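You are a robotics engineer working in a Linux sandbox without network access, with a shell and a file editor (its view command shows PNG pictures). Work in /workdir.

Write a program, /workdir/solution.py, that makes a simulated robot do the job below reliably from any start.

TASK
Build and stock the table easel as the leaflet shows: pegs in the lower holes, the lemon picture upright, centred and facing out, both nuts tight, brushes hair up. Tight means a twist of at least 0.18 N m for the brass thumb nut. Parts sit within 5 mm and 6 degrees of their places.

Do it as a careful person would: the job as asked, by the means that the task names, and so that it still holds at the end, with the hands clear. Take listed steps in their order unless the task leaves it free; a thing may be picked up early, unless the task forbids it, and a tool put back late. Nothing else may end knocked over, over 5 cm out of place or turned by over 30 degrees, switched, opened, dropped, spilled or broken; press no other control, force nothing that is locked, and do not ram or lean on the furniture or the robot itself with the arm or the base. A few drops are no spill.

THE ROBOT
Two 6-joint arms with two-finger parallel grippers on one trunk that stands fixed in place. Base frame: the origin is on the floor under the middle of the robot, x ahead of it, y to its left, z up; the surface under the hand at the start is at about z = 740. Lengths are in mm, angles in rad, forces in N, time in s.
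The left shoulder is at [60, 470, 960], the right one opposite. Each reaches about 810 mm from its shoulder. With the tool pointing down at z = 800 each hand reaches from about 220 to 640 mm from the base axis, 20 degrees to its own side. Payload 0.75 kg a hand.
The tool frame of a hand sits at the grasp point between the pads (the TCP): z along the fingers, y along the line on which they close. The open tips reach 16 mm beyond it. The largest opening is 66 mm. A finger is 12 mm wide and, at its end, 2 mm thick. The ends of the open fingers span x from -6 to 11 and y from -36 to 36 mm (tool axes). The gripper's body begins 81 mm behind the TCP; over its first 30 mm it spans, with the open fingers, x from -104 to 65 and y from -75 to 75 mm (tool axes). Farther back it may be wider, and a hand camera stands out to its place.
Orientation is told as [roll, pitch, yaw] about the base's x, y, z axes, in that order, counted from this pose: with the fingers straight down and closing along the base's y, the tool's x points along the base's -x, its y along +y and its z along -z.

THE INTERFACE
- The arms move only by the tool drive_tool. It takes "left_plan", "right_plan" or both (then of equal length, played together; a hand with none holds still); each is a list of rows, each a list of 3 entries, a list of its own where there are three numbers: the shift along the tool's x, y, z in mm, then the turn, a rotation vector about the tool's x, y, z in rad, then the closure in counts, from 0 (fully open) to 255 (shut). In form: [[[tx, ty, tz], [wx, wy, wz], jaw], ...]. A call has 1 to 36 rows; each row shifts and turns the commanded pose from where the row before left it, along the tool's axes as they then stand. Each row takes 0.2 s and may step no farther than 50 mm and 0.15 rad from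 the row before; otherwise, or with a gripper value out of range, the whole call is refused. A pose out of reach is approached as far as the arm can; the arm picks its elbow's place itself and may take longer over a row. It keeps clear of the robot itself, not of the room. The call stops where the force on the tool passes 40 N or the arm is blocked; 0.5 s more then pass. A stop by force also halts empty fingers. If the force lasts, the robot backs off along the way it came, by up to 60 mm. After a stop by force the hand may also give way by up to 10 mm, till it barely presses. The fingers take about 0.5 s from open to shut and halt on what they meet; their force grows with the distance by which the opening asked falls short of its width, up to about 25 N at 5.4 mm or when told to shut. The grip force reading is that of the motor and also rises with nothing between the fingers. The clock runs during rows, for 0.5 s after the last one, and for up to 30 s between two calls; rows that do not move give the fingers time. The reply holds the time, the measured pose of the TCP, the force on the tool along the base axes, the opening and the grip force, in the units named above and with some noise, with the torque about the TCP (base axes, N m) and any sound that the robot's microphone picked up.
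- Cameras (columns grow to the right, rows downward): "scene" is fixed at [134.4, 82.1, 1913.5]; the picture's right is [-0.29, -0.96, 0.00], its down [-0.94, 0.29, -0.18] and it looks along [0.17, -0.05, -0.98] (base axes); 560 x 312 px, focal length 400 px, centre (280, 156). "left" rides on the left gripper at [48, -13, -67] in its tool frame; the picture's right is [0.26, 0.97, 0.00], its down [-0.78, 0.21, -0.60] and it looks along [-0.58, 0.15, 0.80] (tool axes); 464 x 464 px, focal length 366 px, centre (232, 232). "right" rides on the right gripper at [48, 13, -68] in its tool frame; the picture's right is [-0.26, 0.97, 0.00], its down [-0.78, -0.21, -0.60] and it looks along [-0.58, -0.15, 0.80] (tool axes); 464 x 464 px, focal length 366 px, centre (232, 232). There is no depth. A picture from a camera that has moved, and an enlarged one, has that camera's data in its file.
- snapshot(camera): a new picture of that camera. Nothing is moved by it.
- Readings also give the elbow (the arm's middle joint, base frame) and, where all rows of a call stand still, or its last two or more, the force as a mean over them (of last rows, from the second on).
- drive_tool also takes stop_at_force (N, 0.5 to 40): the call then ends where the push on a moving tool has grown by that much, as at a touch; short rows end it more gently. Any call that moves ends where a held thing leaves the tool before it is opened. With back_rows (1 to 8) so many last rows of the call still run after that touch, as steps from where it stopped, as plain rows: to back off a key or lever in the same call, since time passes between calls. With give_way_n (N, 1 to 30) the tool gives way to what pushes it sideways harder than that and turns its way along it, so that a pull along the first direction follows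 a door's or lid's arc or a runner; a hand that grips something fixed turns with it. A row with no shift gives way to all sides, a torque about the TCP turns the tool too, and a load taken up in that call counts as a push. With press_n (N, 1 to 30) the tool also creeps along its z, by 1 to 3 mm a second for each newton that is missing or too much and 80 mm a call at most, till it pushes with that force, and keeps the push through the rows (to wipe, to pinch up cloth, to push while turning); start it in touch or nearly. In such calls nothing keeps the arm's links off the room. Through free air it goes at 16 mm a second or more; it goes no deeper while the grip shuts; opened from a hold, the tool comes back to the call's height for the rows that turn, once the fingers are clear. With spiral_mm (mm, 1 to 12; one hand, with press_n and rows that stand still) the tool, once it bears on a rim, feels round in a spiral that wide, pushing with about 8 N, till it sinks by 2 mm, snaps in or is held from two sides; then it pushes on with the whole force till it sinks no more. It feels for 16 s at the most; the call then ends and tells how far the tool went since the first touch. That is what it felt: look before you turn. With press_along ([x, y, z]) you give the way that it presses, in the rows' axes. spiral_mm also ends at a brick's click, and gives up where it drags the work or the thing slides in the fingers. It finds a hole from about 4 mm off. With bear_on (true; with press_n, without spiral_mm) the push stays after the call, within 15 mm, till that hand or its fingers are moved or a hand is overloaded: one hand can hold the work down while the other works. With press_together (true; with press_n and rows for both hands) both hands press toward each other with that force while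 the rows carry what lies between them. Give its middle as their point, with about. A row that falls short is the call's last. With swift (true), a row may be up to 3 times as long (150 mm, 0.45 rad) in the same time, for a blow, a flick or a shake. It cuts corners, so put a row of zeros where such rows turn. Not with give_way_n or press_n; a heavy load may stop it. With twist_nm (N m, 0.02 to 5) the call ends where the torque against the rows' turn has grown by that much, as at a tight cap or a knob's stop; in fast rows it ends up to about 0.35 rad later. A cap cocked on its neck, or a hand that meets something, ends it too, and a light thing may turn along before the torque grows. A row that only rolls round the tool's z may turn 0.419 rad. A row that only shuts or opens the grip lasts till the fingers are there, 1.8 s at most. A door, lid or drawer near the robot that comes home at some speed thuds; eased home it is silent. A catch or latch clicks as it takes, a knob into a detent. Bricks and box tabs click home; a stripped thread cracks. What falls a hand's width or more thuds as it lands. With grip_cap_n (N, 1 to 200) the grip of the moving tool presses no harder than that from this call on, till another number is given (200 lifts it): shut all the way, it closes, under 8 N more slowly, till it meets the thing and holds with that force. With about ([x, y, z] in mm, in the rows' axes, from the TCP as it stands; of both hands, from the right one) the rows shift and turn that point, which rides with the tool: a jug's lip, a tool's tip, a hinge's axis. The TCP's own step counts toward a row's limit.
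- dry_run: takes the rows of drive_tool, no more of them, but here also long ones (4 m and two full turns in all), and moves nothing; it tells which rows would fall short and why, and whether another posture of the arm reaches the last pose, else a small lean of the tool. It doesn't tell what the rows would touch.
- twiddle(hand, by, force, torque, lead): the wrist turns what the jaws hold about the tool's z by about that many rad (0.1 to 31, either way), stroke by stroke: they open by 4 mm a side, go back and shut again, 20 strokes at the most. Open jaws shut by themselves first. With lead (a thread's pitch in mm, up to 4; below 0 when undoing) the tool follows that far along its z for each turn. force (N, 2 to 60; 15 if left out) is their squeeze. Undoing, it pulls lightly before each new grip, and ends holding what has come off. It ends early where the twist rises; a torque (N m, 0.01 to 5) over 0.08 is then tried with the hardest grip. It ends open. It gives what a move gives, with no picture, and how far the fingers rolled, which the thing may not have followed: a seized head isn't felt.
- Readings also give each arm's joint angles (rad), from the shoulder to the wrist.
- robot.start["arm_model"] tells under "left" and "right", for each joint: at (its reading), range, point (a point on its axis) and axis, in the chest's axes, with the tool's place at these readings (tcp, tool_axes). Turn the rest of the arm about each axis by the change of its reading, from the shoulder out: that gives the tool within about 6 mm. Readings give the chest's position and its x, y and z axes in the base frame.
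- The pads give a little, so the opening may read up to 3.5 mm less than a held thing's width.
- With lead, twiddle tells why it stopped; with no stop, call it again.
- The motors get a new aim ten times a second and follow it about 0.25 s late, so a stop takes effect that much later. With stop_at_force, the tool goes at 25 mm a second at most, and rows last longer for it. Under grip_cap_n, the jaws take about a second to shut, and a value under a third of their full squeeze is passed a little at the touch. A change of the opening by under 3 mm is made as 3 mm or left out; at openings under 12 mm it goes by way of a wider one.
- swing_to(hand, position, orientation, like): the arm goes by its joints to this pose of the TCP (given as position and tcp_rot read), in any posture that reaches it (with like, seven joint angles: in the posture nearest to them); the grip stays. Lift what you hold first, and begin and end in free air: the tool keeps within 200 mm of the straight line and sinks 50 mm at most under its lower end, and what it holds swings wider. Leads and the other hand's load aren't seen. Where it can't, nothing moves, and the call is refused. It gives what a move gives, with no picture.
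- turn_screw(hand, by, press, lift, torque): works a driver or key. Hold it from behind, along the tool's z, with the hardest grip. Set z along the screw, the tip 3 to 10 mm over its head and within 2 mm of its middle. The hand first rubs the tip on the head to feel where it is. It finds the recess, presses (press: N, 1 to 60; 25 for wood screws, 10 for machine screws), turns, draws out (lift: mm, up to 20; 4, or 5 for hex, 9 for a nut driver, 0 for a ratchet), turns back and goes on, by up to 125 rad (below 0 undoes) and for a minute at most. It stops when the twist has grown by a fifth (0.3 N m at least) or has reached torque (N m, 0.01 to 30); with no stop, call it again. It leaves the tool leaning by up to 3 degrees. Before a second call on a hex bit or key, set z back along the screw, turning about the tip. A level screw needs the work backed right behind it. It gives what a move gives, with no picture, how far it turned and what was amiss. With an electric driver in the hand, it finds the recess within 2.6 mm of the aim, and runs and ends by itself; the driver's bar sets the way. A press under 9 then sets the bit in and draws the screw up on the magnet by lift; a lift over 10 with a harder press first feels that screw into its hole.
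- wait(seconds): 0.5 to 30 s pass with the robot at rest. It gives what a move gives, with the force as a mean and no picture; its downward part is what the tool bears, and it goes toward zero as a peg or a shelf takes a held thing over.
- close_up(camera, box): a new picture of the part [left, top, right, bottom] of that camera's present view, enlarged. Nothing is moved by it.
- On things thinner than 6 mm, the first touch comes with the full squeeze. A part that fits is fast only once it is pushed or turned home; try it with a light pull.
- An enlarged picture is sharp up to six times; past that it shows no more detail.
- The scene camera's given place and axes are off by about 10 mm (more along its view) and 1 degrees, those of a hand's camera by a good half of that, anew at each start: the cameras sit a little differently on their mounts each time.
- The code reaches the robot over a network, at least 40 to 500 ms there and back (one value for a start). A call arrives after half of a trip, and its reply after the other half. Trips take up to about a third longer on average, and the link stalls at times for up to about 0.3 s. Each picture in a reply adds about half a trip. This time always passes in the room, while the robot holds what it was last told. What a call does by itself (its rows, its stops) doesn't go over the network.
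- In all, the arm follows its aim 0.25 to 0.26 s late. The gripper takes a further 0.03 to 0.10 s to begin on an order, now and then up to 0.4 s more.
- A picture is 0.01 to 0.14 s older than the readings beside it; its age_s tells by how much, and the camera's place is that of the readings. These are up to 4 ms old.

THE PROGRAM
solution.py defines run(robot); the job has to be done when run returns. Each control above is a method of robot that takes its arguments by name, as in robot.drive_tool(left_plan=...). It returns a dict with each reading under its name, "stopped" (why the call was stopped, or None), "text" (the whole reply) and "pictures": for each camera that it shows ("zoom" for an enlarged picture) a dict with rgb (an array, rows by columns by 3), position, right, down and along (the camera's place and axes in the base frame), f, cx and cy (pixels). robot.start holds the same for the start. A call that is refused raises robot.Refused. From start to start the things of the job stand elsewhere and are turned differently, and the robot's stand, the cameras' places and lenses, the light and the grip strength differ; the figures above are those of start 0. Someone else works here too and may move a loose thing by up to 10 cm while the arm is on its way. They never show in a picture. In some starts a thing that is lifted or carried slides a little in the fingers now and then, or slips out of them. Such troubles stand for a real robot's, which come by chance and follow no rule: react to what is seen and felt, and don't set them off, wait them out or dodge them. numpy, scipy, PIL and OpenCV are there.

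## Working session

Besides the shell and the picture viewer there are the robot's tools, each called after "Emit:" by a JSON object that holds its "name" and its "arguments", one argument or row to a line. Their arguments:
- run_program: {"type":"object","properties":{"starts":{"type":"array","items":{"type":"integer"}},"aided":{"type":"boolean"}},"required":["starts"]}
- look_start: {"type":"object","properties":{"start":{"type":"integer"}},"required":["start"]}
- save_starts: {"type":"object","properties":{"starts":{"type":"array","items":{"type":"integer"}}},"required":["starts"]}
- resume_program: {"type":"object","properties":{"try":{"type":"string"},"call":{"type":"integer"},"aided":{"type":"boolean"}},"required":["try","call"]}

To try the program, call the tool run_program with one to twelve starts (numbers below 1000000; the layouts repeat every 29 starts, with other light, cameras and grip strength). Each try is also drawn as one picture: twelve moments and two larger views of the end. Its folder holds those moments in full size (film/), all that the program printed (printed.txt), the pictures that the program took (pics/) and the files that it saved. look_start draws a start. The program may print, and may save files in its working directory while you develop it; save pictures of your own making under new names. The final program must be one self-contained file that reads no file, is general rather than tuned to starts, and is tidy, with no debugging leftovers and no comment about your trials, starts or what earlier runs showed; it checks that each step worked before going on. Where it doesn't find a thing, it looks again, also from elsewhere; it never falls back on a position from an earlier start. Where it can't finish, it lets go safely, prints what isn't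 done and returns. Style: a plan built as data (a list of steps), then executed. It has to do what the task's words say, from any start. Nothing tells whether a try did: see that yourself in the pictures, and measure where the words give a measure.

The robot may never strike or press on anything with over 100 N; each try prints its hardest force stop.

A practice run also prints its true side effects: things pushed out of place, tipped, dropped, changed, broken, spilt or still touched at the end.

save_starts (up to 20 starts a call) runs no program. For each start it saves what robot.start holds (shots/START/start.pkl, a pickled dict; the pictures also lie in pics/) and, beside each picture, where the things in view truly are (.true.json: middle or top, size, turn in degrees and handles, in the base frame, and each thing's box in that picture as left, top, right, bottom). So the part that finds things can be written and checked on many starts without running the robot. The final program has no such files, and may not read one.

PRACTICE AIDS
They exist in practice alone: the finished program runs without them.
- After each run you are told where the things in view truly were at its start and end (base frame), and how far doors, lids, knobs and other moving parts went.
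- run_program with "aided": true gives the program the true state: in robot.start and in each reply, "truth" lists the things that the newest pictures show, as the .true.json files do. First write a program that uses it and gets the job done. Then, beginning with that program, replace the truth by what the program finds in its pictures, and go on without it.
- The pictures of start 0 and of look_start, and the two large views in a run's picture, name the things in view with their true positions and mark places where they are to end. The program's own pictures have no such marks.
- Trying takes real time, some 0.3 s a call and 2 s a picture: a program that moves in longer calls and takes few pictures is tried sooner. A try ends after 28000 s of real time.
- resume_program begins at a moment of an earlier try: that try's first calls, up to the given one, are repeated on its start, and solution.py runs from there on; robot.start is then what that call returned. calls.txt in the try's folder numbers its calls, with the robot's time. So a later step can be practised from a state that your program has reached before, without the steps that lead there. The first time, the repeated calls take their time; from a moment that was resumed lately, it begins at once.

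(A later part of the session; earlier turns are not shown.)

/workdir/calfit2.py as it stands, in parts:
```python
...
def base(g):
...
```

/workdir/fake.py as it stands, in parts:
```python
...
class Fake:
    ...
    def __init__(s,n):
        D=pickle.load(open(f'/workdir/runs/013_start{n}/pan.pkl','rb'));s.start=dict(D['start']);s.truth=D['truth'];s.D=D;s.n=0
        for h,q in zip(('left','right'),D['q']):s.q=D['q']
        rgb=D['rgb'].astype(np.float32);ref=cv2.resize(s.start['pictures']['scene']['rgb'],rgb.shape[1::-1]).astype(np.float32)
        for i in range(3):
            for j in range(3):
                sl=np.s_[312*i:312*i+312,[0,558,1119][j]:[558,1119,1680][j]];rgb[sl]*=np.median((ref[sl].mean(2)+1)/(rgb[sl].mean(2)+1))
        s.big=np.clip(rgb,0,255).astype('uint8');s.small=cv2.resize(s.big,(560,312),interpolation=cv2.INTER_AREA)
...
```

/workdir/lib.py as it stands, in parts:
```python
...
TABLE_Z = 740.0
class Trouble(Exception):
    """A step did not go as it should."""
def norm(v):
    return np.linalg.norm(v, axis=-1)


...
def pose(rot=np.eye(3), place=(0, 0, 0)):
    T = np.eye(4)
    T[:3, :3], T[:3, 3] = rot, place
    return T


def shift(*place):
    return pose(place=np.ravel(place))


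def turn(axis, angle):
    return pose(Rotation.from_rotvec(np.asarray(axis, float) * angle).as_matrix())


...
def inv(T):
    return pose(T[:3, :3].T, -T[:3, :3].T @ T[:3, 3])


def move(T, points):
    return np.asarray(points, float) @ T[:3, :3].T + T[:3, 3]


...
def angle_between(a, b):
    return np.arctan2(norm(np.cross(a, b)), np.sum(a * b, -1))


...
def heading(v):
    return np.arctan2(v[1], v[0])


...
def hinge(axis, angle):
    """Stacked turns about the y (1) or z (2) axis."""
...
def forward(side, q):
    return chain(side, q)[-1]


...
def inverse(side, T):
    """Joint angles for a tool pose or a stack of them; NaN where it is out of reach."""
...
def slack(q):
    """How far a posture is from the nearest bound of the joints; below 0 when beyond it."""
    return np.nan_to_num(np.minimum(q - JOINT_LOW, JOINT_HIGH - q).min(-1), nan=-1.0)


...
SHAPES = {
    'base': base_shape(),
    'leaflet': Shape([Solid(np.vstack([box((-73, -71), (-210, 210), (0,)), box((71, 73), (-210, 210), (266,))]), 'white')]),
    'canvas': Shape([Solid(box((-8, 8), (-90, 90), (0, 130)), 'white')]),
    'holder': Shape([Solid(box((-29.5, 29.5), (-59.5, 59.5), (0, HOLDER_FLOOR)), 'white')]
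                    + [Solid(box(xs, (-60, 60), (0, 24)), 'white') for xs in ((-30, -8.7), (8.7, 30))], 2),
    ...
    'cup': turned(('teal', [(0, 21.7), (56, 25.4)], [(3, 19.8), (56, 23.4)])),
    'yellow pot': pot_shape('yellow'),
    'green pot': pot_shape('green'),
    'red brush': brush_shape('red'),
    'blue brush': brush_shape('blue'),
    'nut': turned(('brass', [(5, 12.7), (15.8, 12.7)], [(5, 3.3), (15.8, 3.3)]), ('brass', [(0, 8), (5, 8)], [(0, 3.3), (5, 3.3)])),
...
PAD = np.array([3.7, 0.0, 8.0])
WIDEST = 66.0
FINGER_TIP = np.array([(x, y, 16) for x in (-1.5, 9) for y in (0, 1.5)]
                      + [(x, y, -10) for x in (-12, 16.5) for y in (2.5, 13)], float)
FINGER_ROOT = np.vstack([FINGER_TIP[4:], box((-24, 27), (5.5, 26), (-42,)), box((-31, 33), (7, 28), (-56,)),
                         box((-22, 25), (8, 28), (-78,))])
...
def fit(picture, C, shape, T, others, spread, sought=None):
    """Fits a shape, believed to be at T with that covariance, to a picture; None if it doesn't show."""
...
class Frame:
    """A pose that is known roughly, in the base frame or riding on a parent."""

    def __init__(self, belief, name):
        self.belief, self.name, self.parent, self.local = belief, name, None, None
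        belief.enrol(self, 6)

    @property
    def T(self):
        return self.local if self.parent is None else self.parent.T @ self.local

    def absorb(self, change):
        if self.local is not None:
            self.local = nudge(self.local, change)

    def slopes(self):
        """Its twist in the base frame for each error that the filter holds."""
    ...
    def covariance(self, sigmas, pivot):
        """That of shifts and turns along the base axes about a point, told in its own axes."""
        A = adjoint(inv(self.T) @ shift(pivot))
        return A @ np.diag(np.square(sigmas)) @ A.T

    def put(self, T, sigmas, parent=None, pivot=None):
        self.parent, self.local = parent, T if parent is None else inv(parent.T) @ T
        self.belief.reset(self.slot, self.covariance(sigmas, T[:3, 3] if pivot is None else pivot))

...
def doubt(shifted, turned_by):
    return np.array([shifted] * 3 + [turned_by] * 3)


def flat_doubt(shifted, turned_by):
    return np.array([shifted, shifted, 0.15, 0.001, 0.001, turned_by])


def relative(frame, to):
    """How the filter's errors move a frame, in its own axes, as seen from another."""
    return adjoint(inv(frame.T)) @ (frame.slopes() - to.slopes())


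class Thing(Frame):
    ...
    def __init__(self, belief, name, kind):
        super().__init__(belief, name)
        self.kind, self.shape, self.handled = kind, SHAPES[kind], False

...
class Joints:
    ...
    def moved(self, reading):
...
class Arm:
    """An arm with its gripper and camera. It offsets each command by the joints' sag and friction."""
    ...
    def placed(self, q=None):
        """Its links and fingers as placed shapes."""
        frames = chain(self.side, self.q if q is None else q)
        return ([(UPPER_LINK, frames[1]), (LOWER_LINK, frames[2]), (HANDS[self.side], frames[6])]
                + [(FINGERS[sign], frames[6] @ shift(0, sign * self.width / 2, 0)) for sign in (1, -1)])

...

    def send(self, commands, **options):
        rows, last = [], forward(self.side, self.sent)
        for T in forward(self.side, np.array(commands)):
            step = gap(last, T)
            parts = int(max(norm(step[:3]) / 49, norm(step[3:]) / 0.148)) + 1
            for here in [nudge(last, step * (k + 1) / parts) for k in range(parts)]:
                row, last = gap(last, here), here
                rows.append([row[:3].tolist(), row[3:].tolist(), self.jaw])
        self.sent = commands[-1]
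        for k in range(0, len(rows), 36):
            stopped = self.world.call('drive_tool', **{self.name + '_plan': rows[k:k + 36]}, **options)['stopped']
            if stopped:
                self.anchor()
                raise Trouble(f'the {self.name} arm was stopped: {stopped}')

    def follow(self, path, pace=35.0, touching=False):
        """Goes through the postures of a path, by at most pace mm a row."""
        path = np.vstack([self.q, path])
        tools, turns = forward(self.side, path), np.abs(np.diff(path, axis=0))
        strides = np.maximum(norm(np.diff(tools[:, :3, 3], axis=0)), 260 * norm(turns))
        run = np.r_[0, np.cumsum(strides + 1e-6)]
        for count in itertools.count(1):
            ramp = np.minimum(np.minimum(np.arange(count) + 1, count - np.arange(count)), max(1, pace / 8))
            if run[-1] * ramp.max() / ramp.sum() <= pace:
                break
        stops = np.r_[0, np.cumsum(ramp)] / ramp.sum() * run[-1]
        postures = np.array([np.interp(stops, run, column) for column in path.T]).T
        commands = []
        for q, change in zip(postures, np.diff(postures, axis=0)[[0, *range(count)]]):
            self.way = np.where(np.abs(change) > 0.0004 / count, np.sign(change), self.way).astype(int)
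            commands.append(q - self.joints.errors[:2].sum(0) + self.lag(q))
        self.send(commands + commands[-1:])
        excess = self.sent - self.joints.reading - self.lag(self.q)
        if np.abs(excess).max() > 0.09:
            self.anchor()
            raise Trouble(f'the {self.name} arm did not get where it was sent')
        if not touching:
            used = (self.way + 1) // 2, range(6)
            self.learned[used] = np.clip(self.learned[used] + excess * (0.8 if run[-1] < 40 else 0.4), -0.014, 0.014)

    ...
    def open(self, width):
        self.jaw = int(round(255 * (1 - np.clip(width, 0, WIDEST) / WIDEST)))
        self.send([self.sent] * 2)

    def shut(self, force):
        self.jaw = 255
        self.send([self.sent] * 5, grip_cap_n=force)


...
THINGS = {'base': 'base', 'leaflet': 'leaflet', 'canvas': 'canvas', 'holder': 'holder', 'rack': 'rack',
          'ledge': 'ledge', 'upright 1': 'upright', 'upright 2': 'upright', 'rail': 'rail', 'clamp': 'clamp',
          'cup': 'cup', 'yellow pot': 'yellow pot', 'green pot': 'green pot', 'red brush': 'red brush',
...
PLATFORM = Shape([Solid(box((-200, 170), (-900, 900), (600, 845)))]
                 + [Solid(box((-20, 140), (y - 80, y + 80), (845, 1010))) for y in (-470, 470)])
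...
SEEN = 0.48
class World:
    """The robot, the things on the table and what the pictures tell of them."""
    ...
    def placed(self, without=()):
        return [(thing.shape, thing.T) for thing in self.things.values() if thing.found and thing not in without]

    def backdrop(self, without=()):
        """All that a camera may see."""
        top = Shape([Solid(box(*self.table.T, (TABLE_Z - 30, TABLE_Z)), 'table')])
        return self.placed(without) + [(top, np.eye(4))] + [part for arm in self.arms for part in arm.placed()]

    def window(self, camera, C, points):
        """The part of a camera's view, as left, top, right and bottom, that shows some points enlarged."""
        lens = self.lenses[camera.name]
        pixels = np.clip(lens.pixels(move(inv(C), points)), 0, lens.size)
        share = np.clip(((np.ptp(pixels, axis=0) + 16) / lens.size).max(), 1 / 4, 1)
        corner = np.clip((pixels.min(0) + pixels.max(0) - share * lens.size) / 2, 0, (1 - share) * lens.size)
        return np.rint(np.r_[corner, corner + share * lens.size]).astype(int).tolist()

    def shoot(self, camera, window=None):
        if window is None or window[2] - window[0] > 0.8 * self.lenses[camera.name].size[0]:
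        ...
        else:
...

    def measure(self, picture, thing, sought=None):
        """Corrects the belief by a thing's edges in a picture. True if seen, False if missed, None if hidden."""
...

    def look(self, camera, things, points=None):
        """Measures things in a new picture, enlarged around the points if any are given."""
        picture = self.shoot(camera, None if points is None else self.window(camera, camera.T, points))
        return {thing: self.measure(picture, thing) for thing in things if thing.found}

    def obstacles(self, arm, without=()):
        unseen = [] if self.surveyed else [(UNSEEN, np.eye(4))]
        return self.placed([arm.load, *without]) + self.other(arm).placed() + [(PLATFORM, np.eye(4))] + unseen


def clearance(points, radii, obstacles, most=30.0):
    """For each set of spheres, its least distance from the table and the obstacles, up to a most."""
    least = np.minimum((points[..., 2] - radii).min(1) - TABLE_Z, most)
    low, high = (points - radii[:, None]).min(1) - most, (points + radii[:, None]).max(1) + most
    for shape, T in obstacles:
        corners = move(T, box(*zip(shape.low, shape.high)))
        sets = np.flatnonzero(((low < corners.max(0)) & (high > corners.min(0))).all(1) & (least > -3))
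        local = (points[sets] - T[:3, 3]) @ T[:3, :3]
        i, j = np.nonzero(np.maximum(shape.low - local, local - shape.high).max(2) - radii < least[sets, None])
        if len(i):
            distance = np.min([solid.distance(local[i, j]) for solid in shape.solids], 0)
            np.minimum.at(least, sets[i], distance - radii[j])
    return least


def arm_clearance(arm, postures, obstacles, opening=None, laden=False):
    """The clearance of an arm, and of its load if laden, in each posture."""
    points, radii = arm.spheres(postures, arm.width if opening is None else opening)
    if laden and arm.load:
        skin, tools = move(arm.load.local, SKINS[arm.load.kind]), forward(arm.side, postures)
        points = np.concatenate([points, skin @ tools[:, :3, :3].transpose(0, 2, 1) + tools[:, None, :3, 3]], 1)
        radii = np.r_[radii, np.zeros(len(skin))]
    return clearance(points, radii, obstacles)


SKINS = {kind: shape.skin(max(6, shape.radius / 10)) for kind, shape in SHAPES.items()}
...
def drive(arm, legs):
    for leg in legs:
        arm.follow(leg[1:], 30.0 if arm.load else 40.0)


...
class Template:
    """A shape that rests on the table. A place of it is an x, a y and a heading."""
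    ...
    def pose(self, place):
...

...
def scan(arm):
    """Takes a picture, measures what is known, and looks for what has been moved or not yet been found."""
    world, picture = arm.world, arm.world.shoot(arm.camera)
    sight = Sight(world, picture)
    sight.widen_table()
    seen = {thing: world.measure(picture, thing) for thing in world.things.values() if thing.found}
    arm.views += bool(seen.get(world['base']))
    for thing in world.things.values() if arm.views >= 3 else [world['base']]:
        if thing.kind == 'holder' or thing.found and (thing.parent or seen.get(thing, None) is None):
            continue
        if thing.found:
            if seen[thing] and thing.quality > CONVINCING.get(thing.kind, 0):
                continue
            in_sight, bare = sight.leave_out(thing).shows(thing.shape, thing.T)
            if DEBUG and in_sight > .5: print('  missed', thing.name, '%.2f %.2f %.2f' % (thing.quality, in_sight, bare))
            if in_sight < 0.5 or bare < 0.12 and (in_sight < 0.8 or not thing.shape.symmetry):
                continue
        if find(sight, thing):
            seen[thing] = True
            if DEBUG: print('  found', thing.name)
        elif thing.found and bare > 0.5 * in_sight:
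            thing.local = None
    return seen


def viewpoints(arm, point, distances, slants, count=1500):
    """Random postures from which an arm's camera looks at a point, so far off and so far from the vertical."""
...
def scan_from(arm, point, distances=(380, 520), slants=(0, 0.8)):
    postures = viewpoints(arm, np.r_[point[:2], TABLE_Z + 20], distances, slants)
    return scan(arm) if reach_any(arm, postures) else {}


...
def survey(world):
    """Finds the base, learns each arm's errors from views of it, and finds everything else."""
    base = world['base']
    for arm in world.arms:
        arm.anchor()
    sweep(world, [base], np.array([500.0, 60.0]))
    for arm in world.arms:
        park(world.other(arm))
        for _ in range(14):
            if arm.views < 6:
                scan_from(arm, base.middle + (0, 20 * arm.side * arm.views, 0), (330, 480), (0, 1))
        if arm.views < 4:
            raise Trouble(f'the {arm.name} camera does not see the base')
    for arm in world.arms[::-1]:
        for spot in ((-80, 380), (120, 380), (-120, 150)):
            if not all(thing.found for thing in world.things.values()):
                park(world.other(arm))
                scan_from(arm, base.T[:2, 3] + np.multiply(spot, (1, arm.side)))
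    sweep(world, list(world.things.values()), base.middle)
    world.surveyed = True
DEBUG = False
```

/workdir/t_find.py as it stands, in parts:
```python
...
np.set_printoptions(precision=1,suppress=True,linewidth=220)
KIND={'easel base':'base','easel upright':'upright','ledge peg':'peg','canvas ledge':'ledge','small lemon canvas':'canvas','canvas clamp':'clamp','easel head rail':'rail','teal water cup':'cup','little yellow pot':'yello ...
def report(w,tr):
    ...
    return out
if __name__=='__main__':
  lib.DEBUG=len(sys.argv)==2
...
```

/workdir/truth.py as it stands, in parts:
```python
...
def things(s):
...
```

```bash
cd /workdir; python3 - <<'EOF'
p='src/e_arm.py';s=open(p).read()
s=s.replace('''    def send(self, commands, **options):
        rows, last = [], forward(self.side, self.sent)
''','''    def send(self, commands, **options):
        rows, last, longer = [], forward(self.side, self.sent), 3 if options.get('swift') else 1
''').replace("norm(step[3:]) / 0.148)) + 1","norm(step[3:]) / 0.148) / longer) + 1")
s=s.replace("max(1, pace / 8))","max(1, min(pace / 8, 4)))").replace("self.send(commands + commands[-1:])","self.send(commands + commands[-1:], swift=pace > 40)")
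s=s.replace("    def shut(self, force):","    def shut(self, force):").replace("self.send([self.sent] * 5, grip_cap_n=force)","self.send([self.sent] * 3, grip_cap_n=force)")
open(p,'w').write(s)
p='src/f_world.py';s=open(p).read()
s=s.replace("30.0 if arm.load else 40.0","40.0 if arm.load else 80.0")
s=s.replace("def clearance(points, radii, obstacles, most=30.0):","def clearance(points, radii, obstacles, floor=TABLE_Z, most=30.0):").replace("(points[..., 2] - radii).min(1) - TABLE_Z","(points[..., 2] - radii).min(1) - floor")
s=s.replace("def arm_clearance(arm, postures, obstacles, opening=None, laden=False):","def arm_clearance(arm, postures, obstacles, opening=None, laden=False, floor=TABLE_Z):").replace("return clearance(points, radii, obstacles)","return clearance(points, radii, obstacles, floor)")
a=s.index("    def look(");b=s.index("    def obstacles(")
s=s[:a]+'''    def track(self, picture, thing):
        """Measures a thing that may have been jolted since it was last seen."""
        if thing.play is not None:
            jolt = thing.covariance(*thing.jolt())
            spread, others = self.belief.spread(relative(thing, picture.camera)), self.backdrop([thing])
            calm, wild = (fit(picture, picture.camera.T, thing.shape, thing.T, others, spread + share * jolt)
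                          for share in (0, 1))
            if calm and wild and wild.count > 30 and wild.quality > max(calm.quality + 0.08, SEEN + 0.07):
                self.belief.P[thing.slot, thing.slot] += jolt
        return self.measure(picture, thing)

    def look(self, camera, things, points=None):
        """Measures things in a new picture, enlarged around the points if any are given."""
        picture = self.shoot(camera, None if points is None else self.window(camera, camera.T, points))
        return {thing: self.track(picture, thing) for thing in things if thing.found}

'''+s[b:]
open(p,'w').write(s)
p='src/d_belief.py';s=open(p).read()
s=s.replace("self.kind, self.shape, self.handled = kind, SHAPES[kind], False","self.kind, self.shape, self.handled, self.play, self.quality = kind, SHAPES[kind], False, None, None")
s=s.replace('''    @property
    def found(self):''','''    def jolt(self, share=1.0):
        """How far a jolt may shift and turn it, and about which point."""
        sigmas, pivot = self.play
        return share * sigmas, move(self.T, pivot)

    @property
    def found(self):''')
open(p,'w').write(s)
p='src/g_find.py';s=open(p).read()
s=s.replace("seen = {thing: world.measure(picture, thing)","seen = {thing: world.track(picture, thing)")
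s=s.replace('''    postures = viewpoints(arm, np.r_[point[:2], TABLE_Z + 20], distances, slants)
''','''    postures = viewpoints(arm, np.r_[point[:2], TABLE_Z + 20], distances, slants)
    postures[:4] = postures[np.argsort(np.abs(postures[:4] - arm.q).max(1))]
''')
s=s.replace("    world.surveyed = True\n","    world.surveyed, base.play = True, (flat_doubt(6, 0.03), np.zeros(3))\n")
open(p,'w').write(s)
EOF
cat > src/h_grasp.py <<'EOF'


# ---------------------------------------------------------------- choosing grasps

@dataclass
class Grasps:
    """Tool poses in a thing's frame, with the width that each takes and a cost."""
    T: np.ndarray
    width: np.ndarray
    cost: np.ndarray

    def __add__(self, more):
        return Grasps(*(np.concatenate(pair) for pair in zip(vars(self).values(), vars(more).values())))


def pinches(closing, width, spots, ahead=-Z, angles=range(0, 360, 10)):
    """Grasps that close along an axis at some points, given with costs, and come from a fan of directions."""
    tools, costs = [], []
    for (point, cost), angle, sign in itertools.product(spots, angles, (1, -1)):
        along = move(turn(closing, np.radians(angle)), ahead)
        axes = np.c_[np.cross(sign * closing, along), sign * closing, along]
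        tools.append(pose(axes, point - axes @ PAD))
        costs.append(cost)
    return Grasps(np.array(tools), np.full(len(costs), float(width)), np.array(costs, float))


def lengthwise(x, z, farthest, weight):
    return [((x, y, z), weight * abs(y) / 50) for y in np.linspace(-farthest, farthest, 13)]


POST_SPOTS = [((0, 0, z), abs(z - 120) / 50) for z in range(90, 220, 20)]
GRASPS = {
    'upright': pinches(Y, 22, POST_SPOTS) + pinches(X, 14, POST_SPOTS),
    'ledge': pinches(X, 52, lengthwise(-10, 7, 96, 2)),
    'clamp': pinches(X, 49, lengthwise(-8.5, 13, 84, 2)),
    'rail': pinches(X, 24, lengthwise(0, 7, 54, 1.5)) + pinches(Z, 14, lengthwise(0, 7, 54, 1.5), X),
    'canvas': pinches(X, 16, [((0, y, 114), abs(y) / 50) for y in range(-75, 76, 15)]
                      + [((0, y, z), 2) for y in (-78, 78) for z in (55, 70, 85, 100)]),
    'peg': pinches(Y, 14, [((0, 0, 34), 0)], angles=range(0, 121, 10)),
    'nut': pinches(Y, 25.5, [((0, 0, 10.5), 0)], angles=range(0, 91, 6)),
    'cup': pinches(Y, 49.5, [((0, 0, 43), 0)], angles=range(0, 81, 10)),
    **{f'{colour} pot': pinches(Y, 31.5, [((0, 0, 32), 0)], angles=range(0, 81, 10)) for colour in ('yellow', 'green')},
    **{f'{colour} brush': pinches(Y, 11.4, [((0, 0, 80), 0)], angles=range(20, 121, 10)) for colour in ('red', 'blue')}}
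HOVER, RETREAT = 70.0, 50.0


def symmetries(shape):
    count = shape.symmetry or 24
    return hinge(2, np.arange(count) * 2 * np.pi / count)


def ways_out(arm, tools, direction, distance, back):
    """Postures on two straight ways out of each tool pose, backward and along a direction, and their strain."""
    shares = np.linspace(0, 1, 4 + int(distance / 50))[:, None]
    poses = np.repeat(tools[..., None, :, :], 3 + len(shares), -3)
    poses[..., :3, :3, 3] -= np.array([[1], [0.6], [0.25]]) * back * tools[..., None, :3, 2]
    poses[..., 3:, :3, 3] += shares * distance * direction
    postures = inverse(arm.side, poses)
    room = slack(postures).min(-1)
    fine = (room > 0.02) & (np.abs(np.diff(postures, axis=-2)).max((-1, -2)) < 0.7)
    return postures, np.where(fine, 3 * np.square(np.maximum(1 - room / 0.35, 0)), np.inf)


def roomiest(arm, postures, width, obstacles, itself):
    """The opening that leaves most room on the way to or from a grasp, and the cost of that little room."""
    floor, best = TABLE_Z - 5, (np.inf, None)
    laden = arm_clearance(arm, postures[3:], obstacles, width, floor=floor).min()
    for opening in np.unique(np.minimum(width + np.array([7, 12, 18, 28]), WIDEST)) if laden > 1 else ():
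        room = min(laden, arm_clearance(arm, postures[:4], obstacles + [itself], opening, floor=floor).min())
        cost = np.square(max(7 - room, 0)) / 8 - opening / 100 if room > 1 else np.inf
        if cost > best[0] or cost == np.inf:
            break
        best = cost, opening
    return best


@dataclass
class Station:
    """Where a tool takes or leaves a thing, and how wide it opens there."""
    cost: float
    tool: np.ndarray
    opening: float


@dataclass
class Target:
    """Where a thing is to go, and the straight way by which it comes in, seen from there."""
    T: np.ndarray
    out: np.ndarray
    distance: float


def drop_station(arm, thing, grasp, width, target, obstacles):
    """The best way to bring a thing, held by that grasp, to a target."""
    tools = target.T @ symmetries(thing.shape) @ grasp
    postures, strain = ways_out(arm, tools, target.out, target.distance, RETREAT)
    stations = [Station(np.inf, None, 0)]
    for k in np.argsort(strain)[:8]:
        if strain[k] - 0.6 < min(station.cost for station in stations):
            cost, opening = roomiest(arm, postures[k], width, obstacles, (thing.shape, target.T))
            stations.append(Station(cost + strain[k], tools[k], opening))
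    return min(stations, key=lambda station: station.cost)


def off_the_table(tools):
    """The tool poses, raised where the fingers would touch the table; and by how much."""
    lowest = (np.vstack([FINGER_TIP, FINGER_ROOT])[:, ::2] @ tools[:, 2, :3:2].T).min(0) + tools[:, 2, 3]
    rise, tools = np.maximum(TABLE_Z + 2 - lowest, 0), tools.copy()
    tools[:, 2, 3] += rise
    return tools, rise


@dataclass
class Carry:
    """One arm's way of taking a thing to a target."""
    cost: float
    arm: Arm = None
    width: float = 0.0
    pick: Station = None
    target: Target = None


def plan_carry(arm, thing, start, target, lift=35.0, effort=150):
    """The best grasp with which an arm can take a thing from a pose to a target."""
    grasps, turns, best = GRASPS[thing.kind], symmetries(thing.shape), Carry(np.inf)
    tools, rise = off_the_table((start @ turns[:, None] @ grasps.T).reshape(-1, 4, 4))
    widths, costs = np.tile(grasps.width, len(turns)), np.tile(grasps.cost, len(turns)) + np.square(rise / 4)
    some = np.flatnonzero((rise < 6.5) & (np.abs(tools[:, 2, 1]) < 0.2) & (tools[:, 2, 2] < 0.3))
    postures, strain = ways_out(arm, tools[some], Z, lift, HOVER)
    some, postures, strain = (a[strain < np.inf] for a in (some, postures, strain))
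    costs, held = costs[some] + strain, inv(start) @ tools[some]
    ahead = ways_out(arm, target.T @ turns @ held[:, None], target.out, target.distance, RETREAT)[1].min(1)
    obstacles = arm.world.placed([thing]) + [(PLATFORM, np.eye(4))]
    for k in np.argsort(costs + ahead)[:effort]:
        if costs[k] + ahead[k] - 0.7 >= best.cost:
            break
        cost, opening = roomiest(arm, postures[k], widths[some[k]], obstacles, (thing.shape, start))
        pick = Station(cost + costs[k], tools[some[k]], opening)
        if pick.cost + ahead[k] - 0.4 < best.cost:
            cost = pick.cost + drop_station(arm, thing, held[k], widths[some[k]], target, obstacles).cost
            best = min(best, Carry(cost, arm, widths[some[k]], pick, target), key=lambda carry: carry.cost)
    return best


def cheapest(carries):
    return min(carries, key=lambda carry: carry.cost)


def free_places(world, thing, count):
    """Random poses in which a thing could rest on the table between the arms, well clear of the others."""
    rest = Template(thing.shape, X if thing.kind == 'upright' else Z)
    middle, spots = world['base'].T[:2, 3], world.random.uniform(-1, 1, (40 * count, 3)) * (170, 330, np.pi)
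    poses = np.array([rest.pose(spot + (middle[0] - 90, middle[1] / 2, 0)) for spot in spots])
    skins = SKINS[thing.kind] @ poses[:, :3, :3].transpose(0, 2, 1) + poses[:, None, :3, 3]
    room = clearance(skins, np.zeros(skins.shape[1]), world.placed([thing]), 0)
    on_table = ((skins[..., :2] > world.table[0] + 25) & (skins[..., :2] < world.table[1] - 25)).all((1, 2))
    return poses[on_table & (room > 24)][:count]


def plan_fetch(world, thing, target):
    """The first carry that brings a thing toward a target: straight there, or to a place on the table."""
    best = cheapest(plan_carry(arm, thing, thing.T, target) for arm in world.arms)
    total, relay = best.cost, 4.0
    if total > relay + 1:
        onward = [(cheapest(plan_carry(arm, thing, T, target, effort=40) for arm in world.arms).cost, T)
                  for T in free_places(world, thing, 24 if thing.shape.symmetry == 0 else 60)]
        for cost, T in sorted(onward, key=lambda pair: pair[0]):
            if cost + relay < total:
                first = cheapest(plan_carry(arm, thing, thing.T, Target(T, Z, 30), effort=40) for arm in world.arms)
                if cost + relay + first.cost < total:
                    best, total = first, cost + relay + first.cost
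    if total == np.inf:
        raise Trouble(f'no grasp was found for the {thing.name}')
    return best
EOF
cat > t_plan.py <<'EOF'
import sys,time,pickle,lib
from lib import *
from truth import things
from t_find import KIND
np.set_printoptions(precision=2,suppress=True,linewidth=220)
BASE={0:(464,50),1:(514,100),2:(514,100),3:(514,100),4:(514,100),7:(514,50),8:(514,0),9:(514,150),10:(514,150),14:(514,150),11:(564,50),12:(464,-50),15:(614,50),16:(514,200),5:(564,150),6:(564,150)}
def ideal(n):
    class R: start=pickle.load(open(f'/workdir/shots/{n}/start.pkl','rb'))
    w=World(R);w.surveyed=True;tr=things(n)
    try:tr=tr+[t for t in pickle.load(open(f'/workdir/runs/013_start{n}/pan.pkl','rb'))['truth'] if not any(norm(np.subtract(t['centre'],u['centre']))<3 for u in tr)]
    except FileNotFoundError:pass
    b=[t['centre'][:2] for t in tr if t['name']=='easel base'];b=b[0] if b else BASE[n]
    for a in w.arms:a.joints.moved(Arm.PARKED)
    w['base'].put(shift(*b,740),flat_doubt(.5,.003));w.table=np.array([(b[0]-275,b[1]-620),(b[0]+380,b[1]+610)],float)
    w['leaflet'].put(shift(b[0]+195,b[1]+280,740),flat_doubt(.5,.003))
    for t in tr:
        k=KIND.get(t['name']);th=[x for x in w.things.values() if x.kind==k and not x.found]
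        if not th:continue
        th=th[0];T=shift(t['centre'])@turn(Z,np.radians(t['yaw']+90))@(turn(Y,np.pi/2) if k=='upright' else np.eye(4))@shift(-th.shape.middle)
        th.put(T,flat_doubt(.5,.008),pivot=t['centre'])
    if not w['rack'].found and w['red brush'].found and w['blue brush'].found:
        r,u=w['red brush'].T[:3,3],w['blue brush'].T[:3,3];w['rack'].put(shift(u+(u-r)/2-4*Z)@turn(Z,heading(r-u)+np.pi/2),flat_doubt(.5,.003))
    if w['canvas'].found:w['holder'].put(w['canvas'].T@shift(0,0,-6),flat_doubt(.5,.008))
    return w
GOALS=[('upright 1',(10,-20,18),Z,56),('upright 2',(10,120,18),Z,56),('peg 1',None,-X,36),('peg 2',None,-X,36),('ledge',(10,50,80),Z,215),('canvas',(-5.5,50,94),Z,25),('clamp',(10,50,215.5),Z,80),('rail',(10,50,253),Z,42),('nut 1',(10,-20,279),Z,15),('nut 2',(10,120,279),Z,15),
 ('green pot',(-52,-150,19),Z,35),('yellow pot',(-52,-100,19),Z,35),('cup',(1,-125,19),Z,35),('red brush',(55,-100,19),Z,35),('blue brush',(55,-150,19),Z,35)]
if __name__=='__main__':
  for n in map(int,sys.argv[1:]):
    w=ideal(n);out=[];t0=time.time()
    for name,g,o,d in GOALS:
        th=w[name];T=w['base'].T@(shift(g) if g else shift(19,-20 if name=='peg 1' else 120,73)@turn(Y,-np.pi/2));tg=Target(T,o,d);s=''
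        try:
            while th.found and len(s)<20:
                c=plan_fetch(w,th,tg);s+=f'{c.arm.name[0].upper()}{c.cost:.1f}/{np.degrees(angle_between(c.pick.tool[:3,2],-Z)):.0f}'
                if c.target is tg:break
                th.put(c.target.T,doubt(1,.01));s+='>'
        except Trouble:s+='FAIL'
        out.append(name[:3]+' '+s);th.put(T,doubt(1,.01))
    print(n,w['base'].T[:2,3],*out,round(time.time()-t0),sep='|',flush=True)
EOF
python3 build.py; export OMP_NUM_THREADS=1; timeout 550 python3 t_plan.py 0 2 5 8 11 > /tmp/a.txt & timeout 550 python3 t_plan.py 1 9 12 15 16 > /tmp/b.txt; wait; cat /tmp/a.txt /tmp/b.txt
```

```text
0|[464.  50.]|upr L-0.0/0|upr L0.2/10|peg FAIL|peg R-0.8/20>L-0.8/40|led FAIL|can R-0.9/20>L-0.9/20|cla FAIL|rai L0.2/30|nut L-1.0/42|nut R-1.0/24>L-1.0/18|gre R-0.6/0|yel L0.5/40|cup R-1.2/10|red R-0.8/30|blu R-0.8/20|54
2|[514. 100.]|upr L-0.2/0|upr L0.4/20|peg R0.3/50|peg R-0.8/30>L-0.8/40|led L-0.6/0>L5.2/40|can FAIL|cla R-0.7/20>L-1.3/30|rai L2.1/20|nut R0.8/54|nut R0.9/42>L-1.1/54|gre R-0.0/10|yel L-0.1/70|cup R-1.0/40|red R-0.4/70|blu R-0.8/40|65
5|[564. 150.]|upr L-0.2/0|upr L0.9/20|peg L-0.8/40|peg R-0.7/30>L-0.8/40|led L-0.6/0>L4.6/40|can R0.5/40>L-0.8/20|cla R-1.3/10>L0.3/30|rai L-0.3/0>L0.2/40|nut L-0.9/54|nut R-0.2/36>L-1.1/54|gre L0.1/70|yel R2.6/40|cup R0.3/50|red FAIL|blu R0.6/60|54
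8|[514.   0.]|upr L1.5/10|upr L-0.2/0|peg |peg |led L-0.6/0>R5.8/50|can R2.4/50>L0.8/30|cla L-0.3/50|rai L2.0/40|nut R-1.0/42|nut R-0.0/36>L-1.1/54|gre R-0.6/0|yel R1.1/50|cup R-1.3/20|red R-0.8/50|blu R-0.8/20|64
11|[564.  50.]|upr L0.7/10|upr L0.2/10|peg R0.2/40|peg R-0.1/40>L-0.8/40|led FAIL|can FAIL|cla L-1.3/30>L-0.5/50|rai L3.9/40|nut R-0.7/54|nut R-0.0/36>L-1.1/54|gre R-0.1/60|yel R0.5/40|cup R-1.2/40|red R-0.3/60|blu R-0.7/40|51
1|[514. 100.]|upr L-0.2/0|upr L0.4/20|peg FAIL|peg |led L7.9/30|can R-0.9/30>L-0.9/20|cla L-0.2/40|rai L0.2/30|nut L-1.1/54|nut L-0.8/30|gre R-0.3/60|yel R0.6/30|cup R-0.9/50|red R-0.4/70|blu R-0.8/40|31
9|[514. 150.]|upr L-0.0/0|upr L0.5/20|peg L1.2/40|peg |led L5.4/40|can FAIL|cla R-0.2/20>L-1.3/30|rai L0.2/30|nut R-0.9/36>L-1.1/54|nut R-0.0/36>L-1.1/54|gre R0.2/50|yel R0.8/40|cup R-0.6/40|red R0.4/70|blu R-0.4/70|41
12|[464. -50.]|upr L2.5/20|upr L-0.2/0|peg R-0.8/40|peg R0.3/40|led FAIL|can R0.3/30|cla L-0.6/50|rai L0.3/40|nut R-0.3/24|nut R-0.4/48|gre R-0.4/0|yel R-0.6/0|cup R-1.3/10|red R-0.8/20|blu R-0.8/20|28
15|[614.  50.]|upr L2.4/10|upr L-0.1/0|peg R5.0/40|peg |led L-0.5/0>L7.6/60|can FAIL|cla FAIL|rai FAIL|nut R-1.1/12>L-0.3/54|nut R-1.0/24>L0.3/36|gre R-0.4/70|yel R1.2/60|cup R-0.4/40|red R1.1/50|blu R-0.1/50|33
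16|[514. 200.]|upr L0.1/10|upr L1.0/30|peg FAIL|peg R-0.1/50>L-0.7/30|led L7.9/30|can FAIL|cla L-0.7/30|rai L0.4/20|nut FAIL|nut R-1.1/0>L-1.0/54|gre L-0.3/60|yel R2.4/40|cup L-0.6/40|red R-0.6/50>L-0.4/60|blu R0.3/70|67
```

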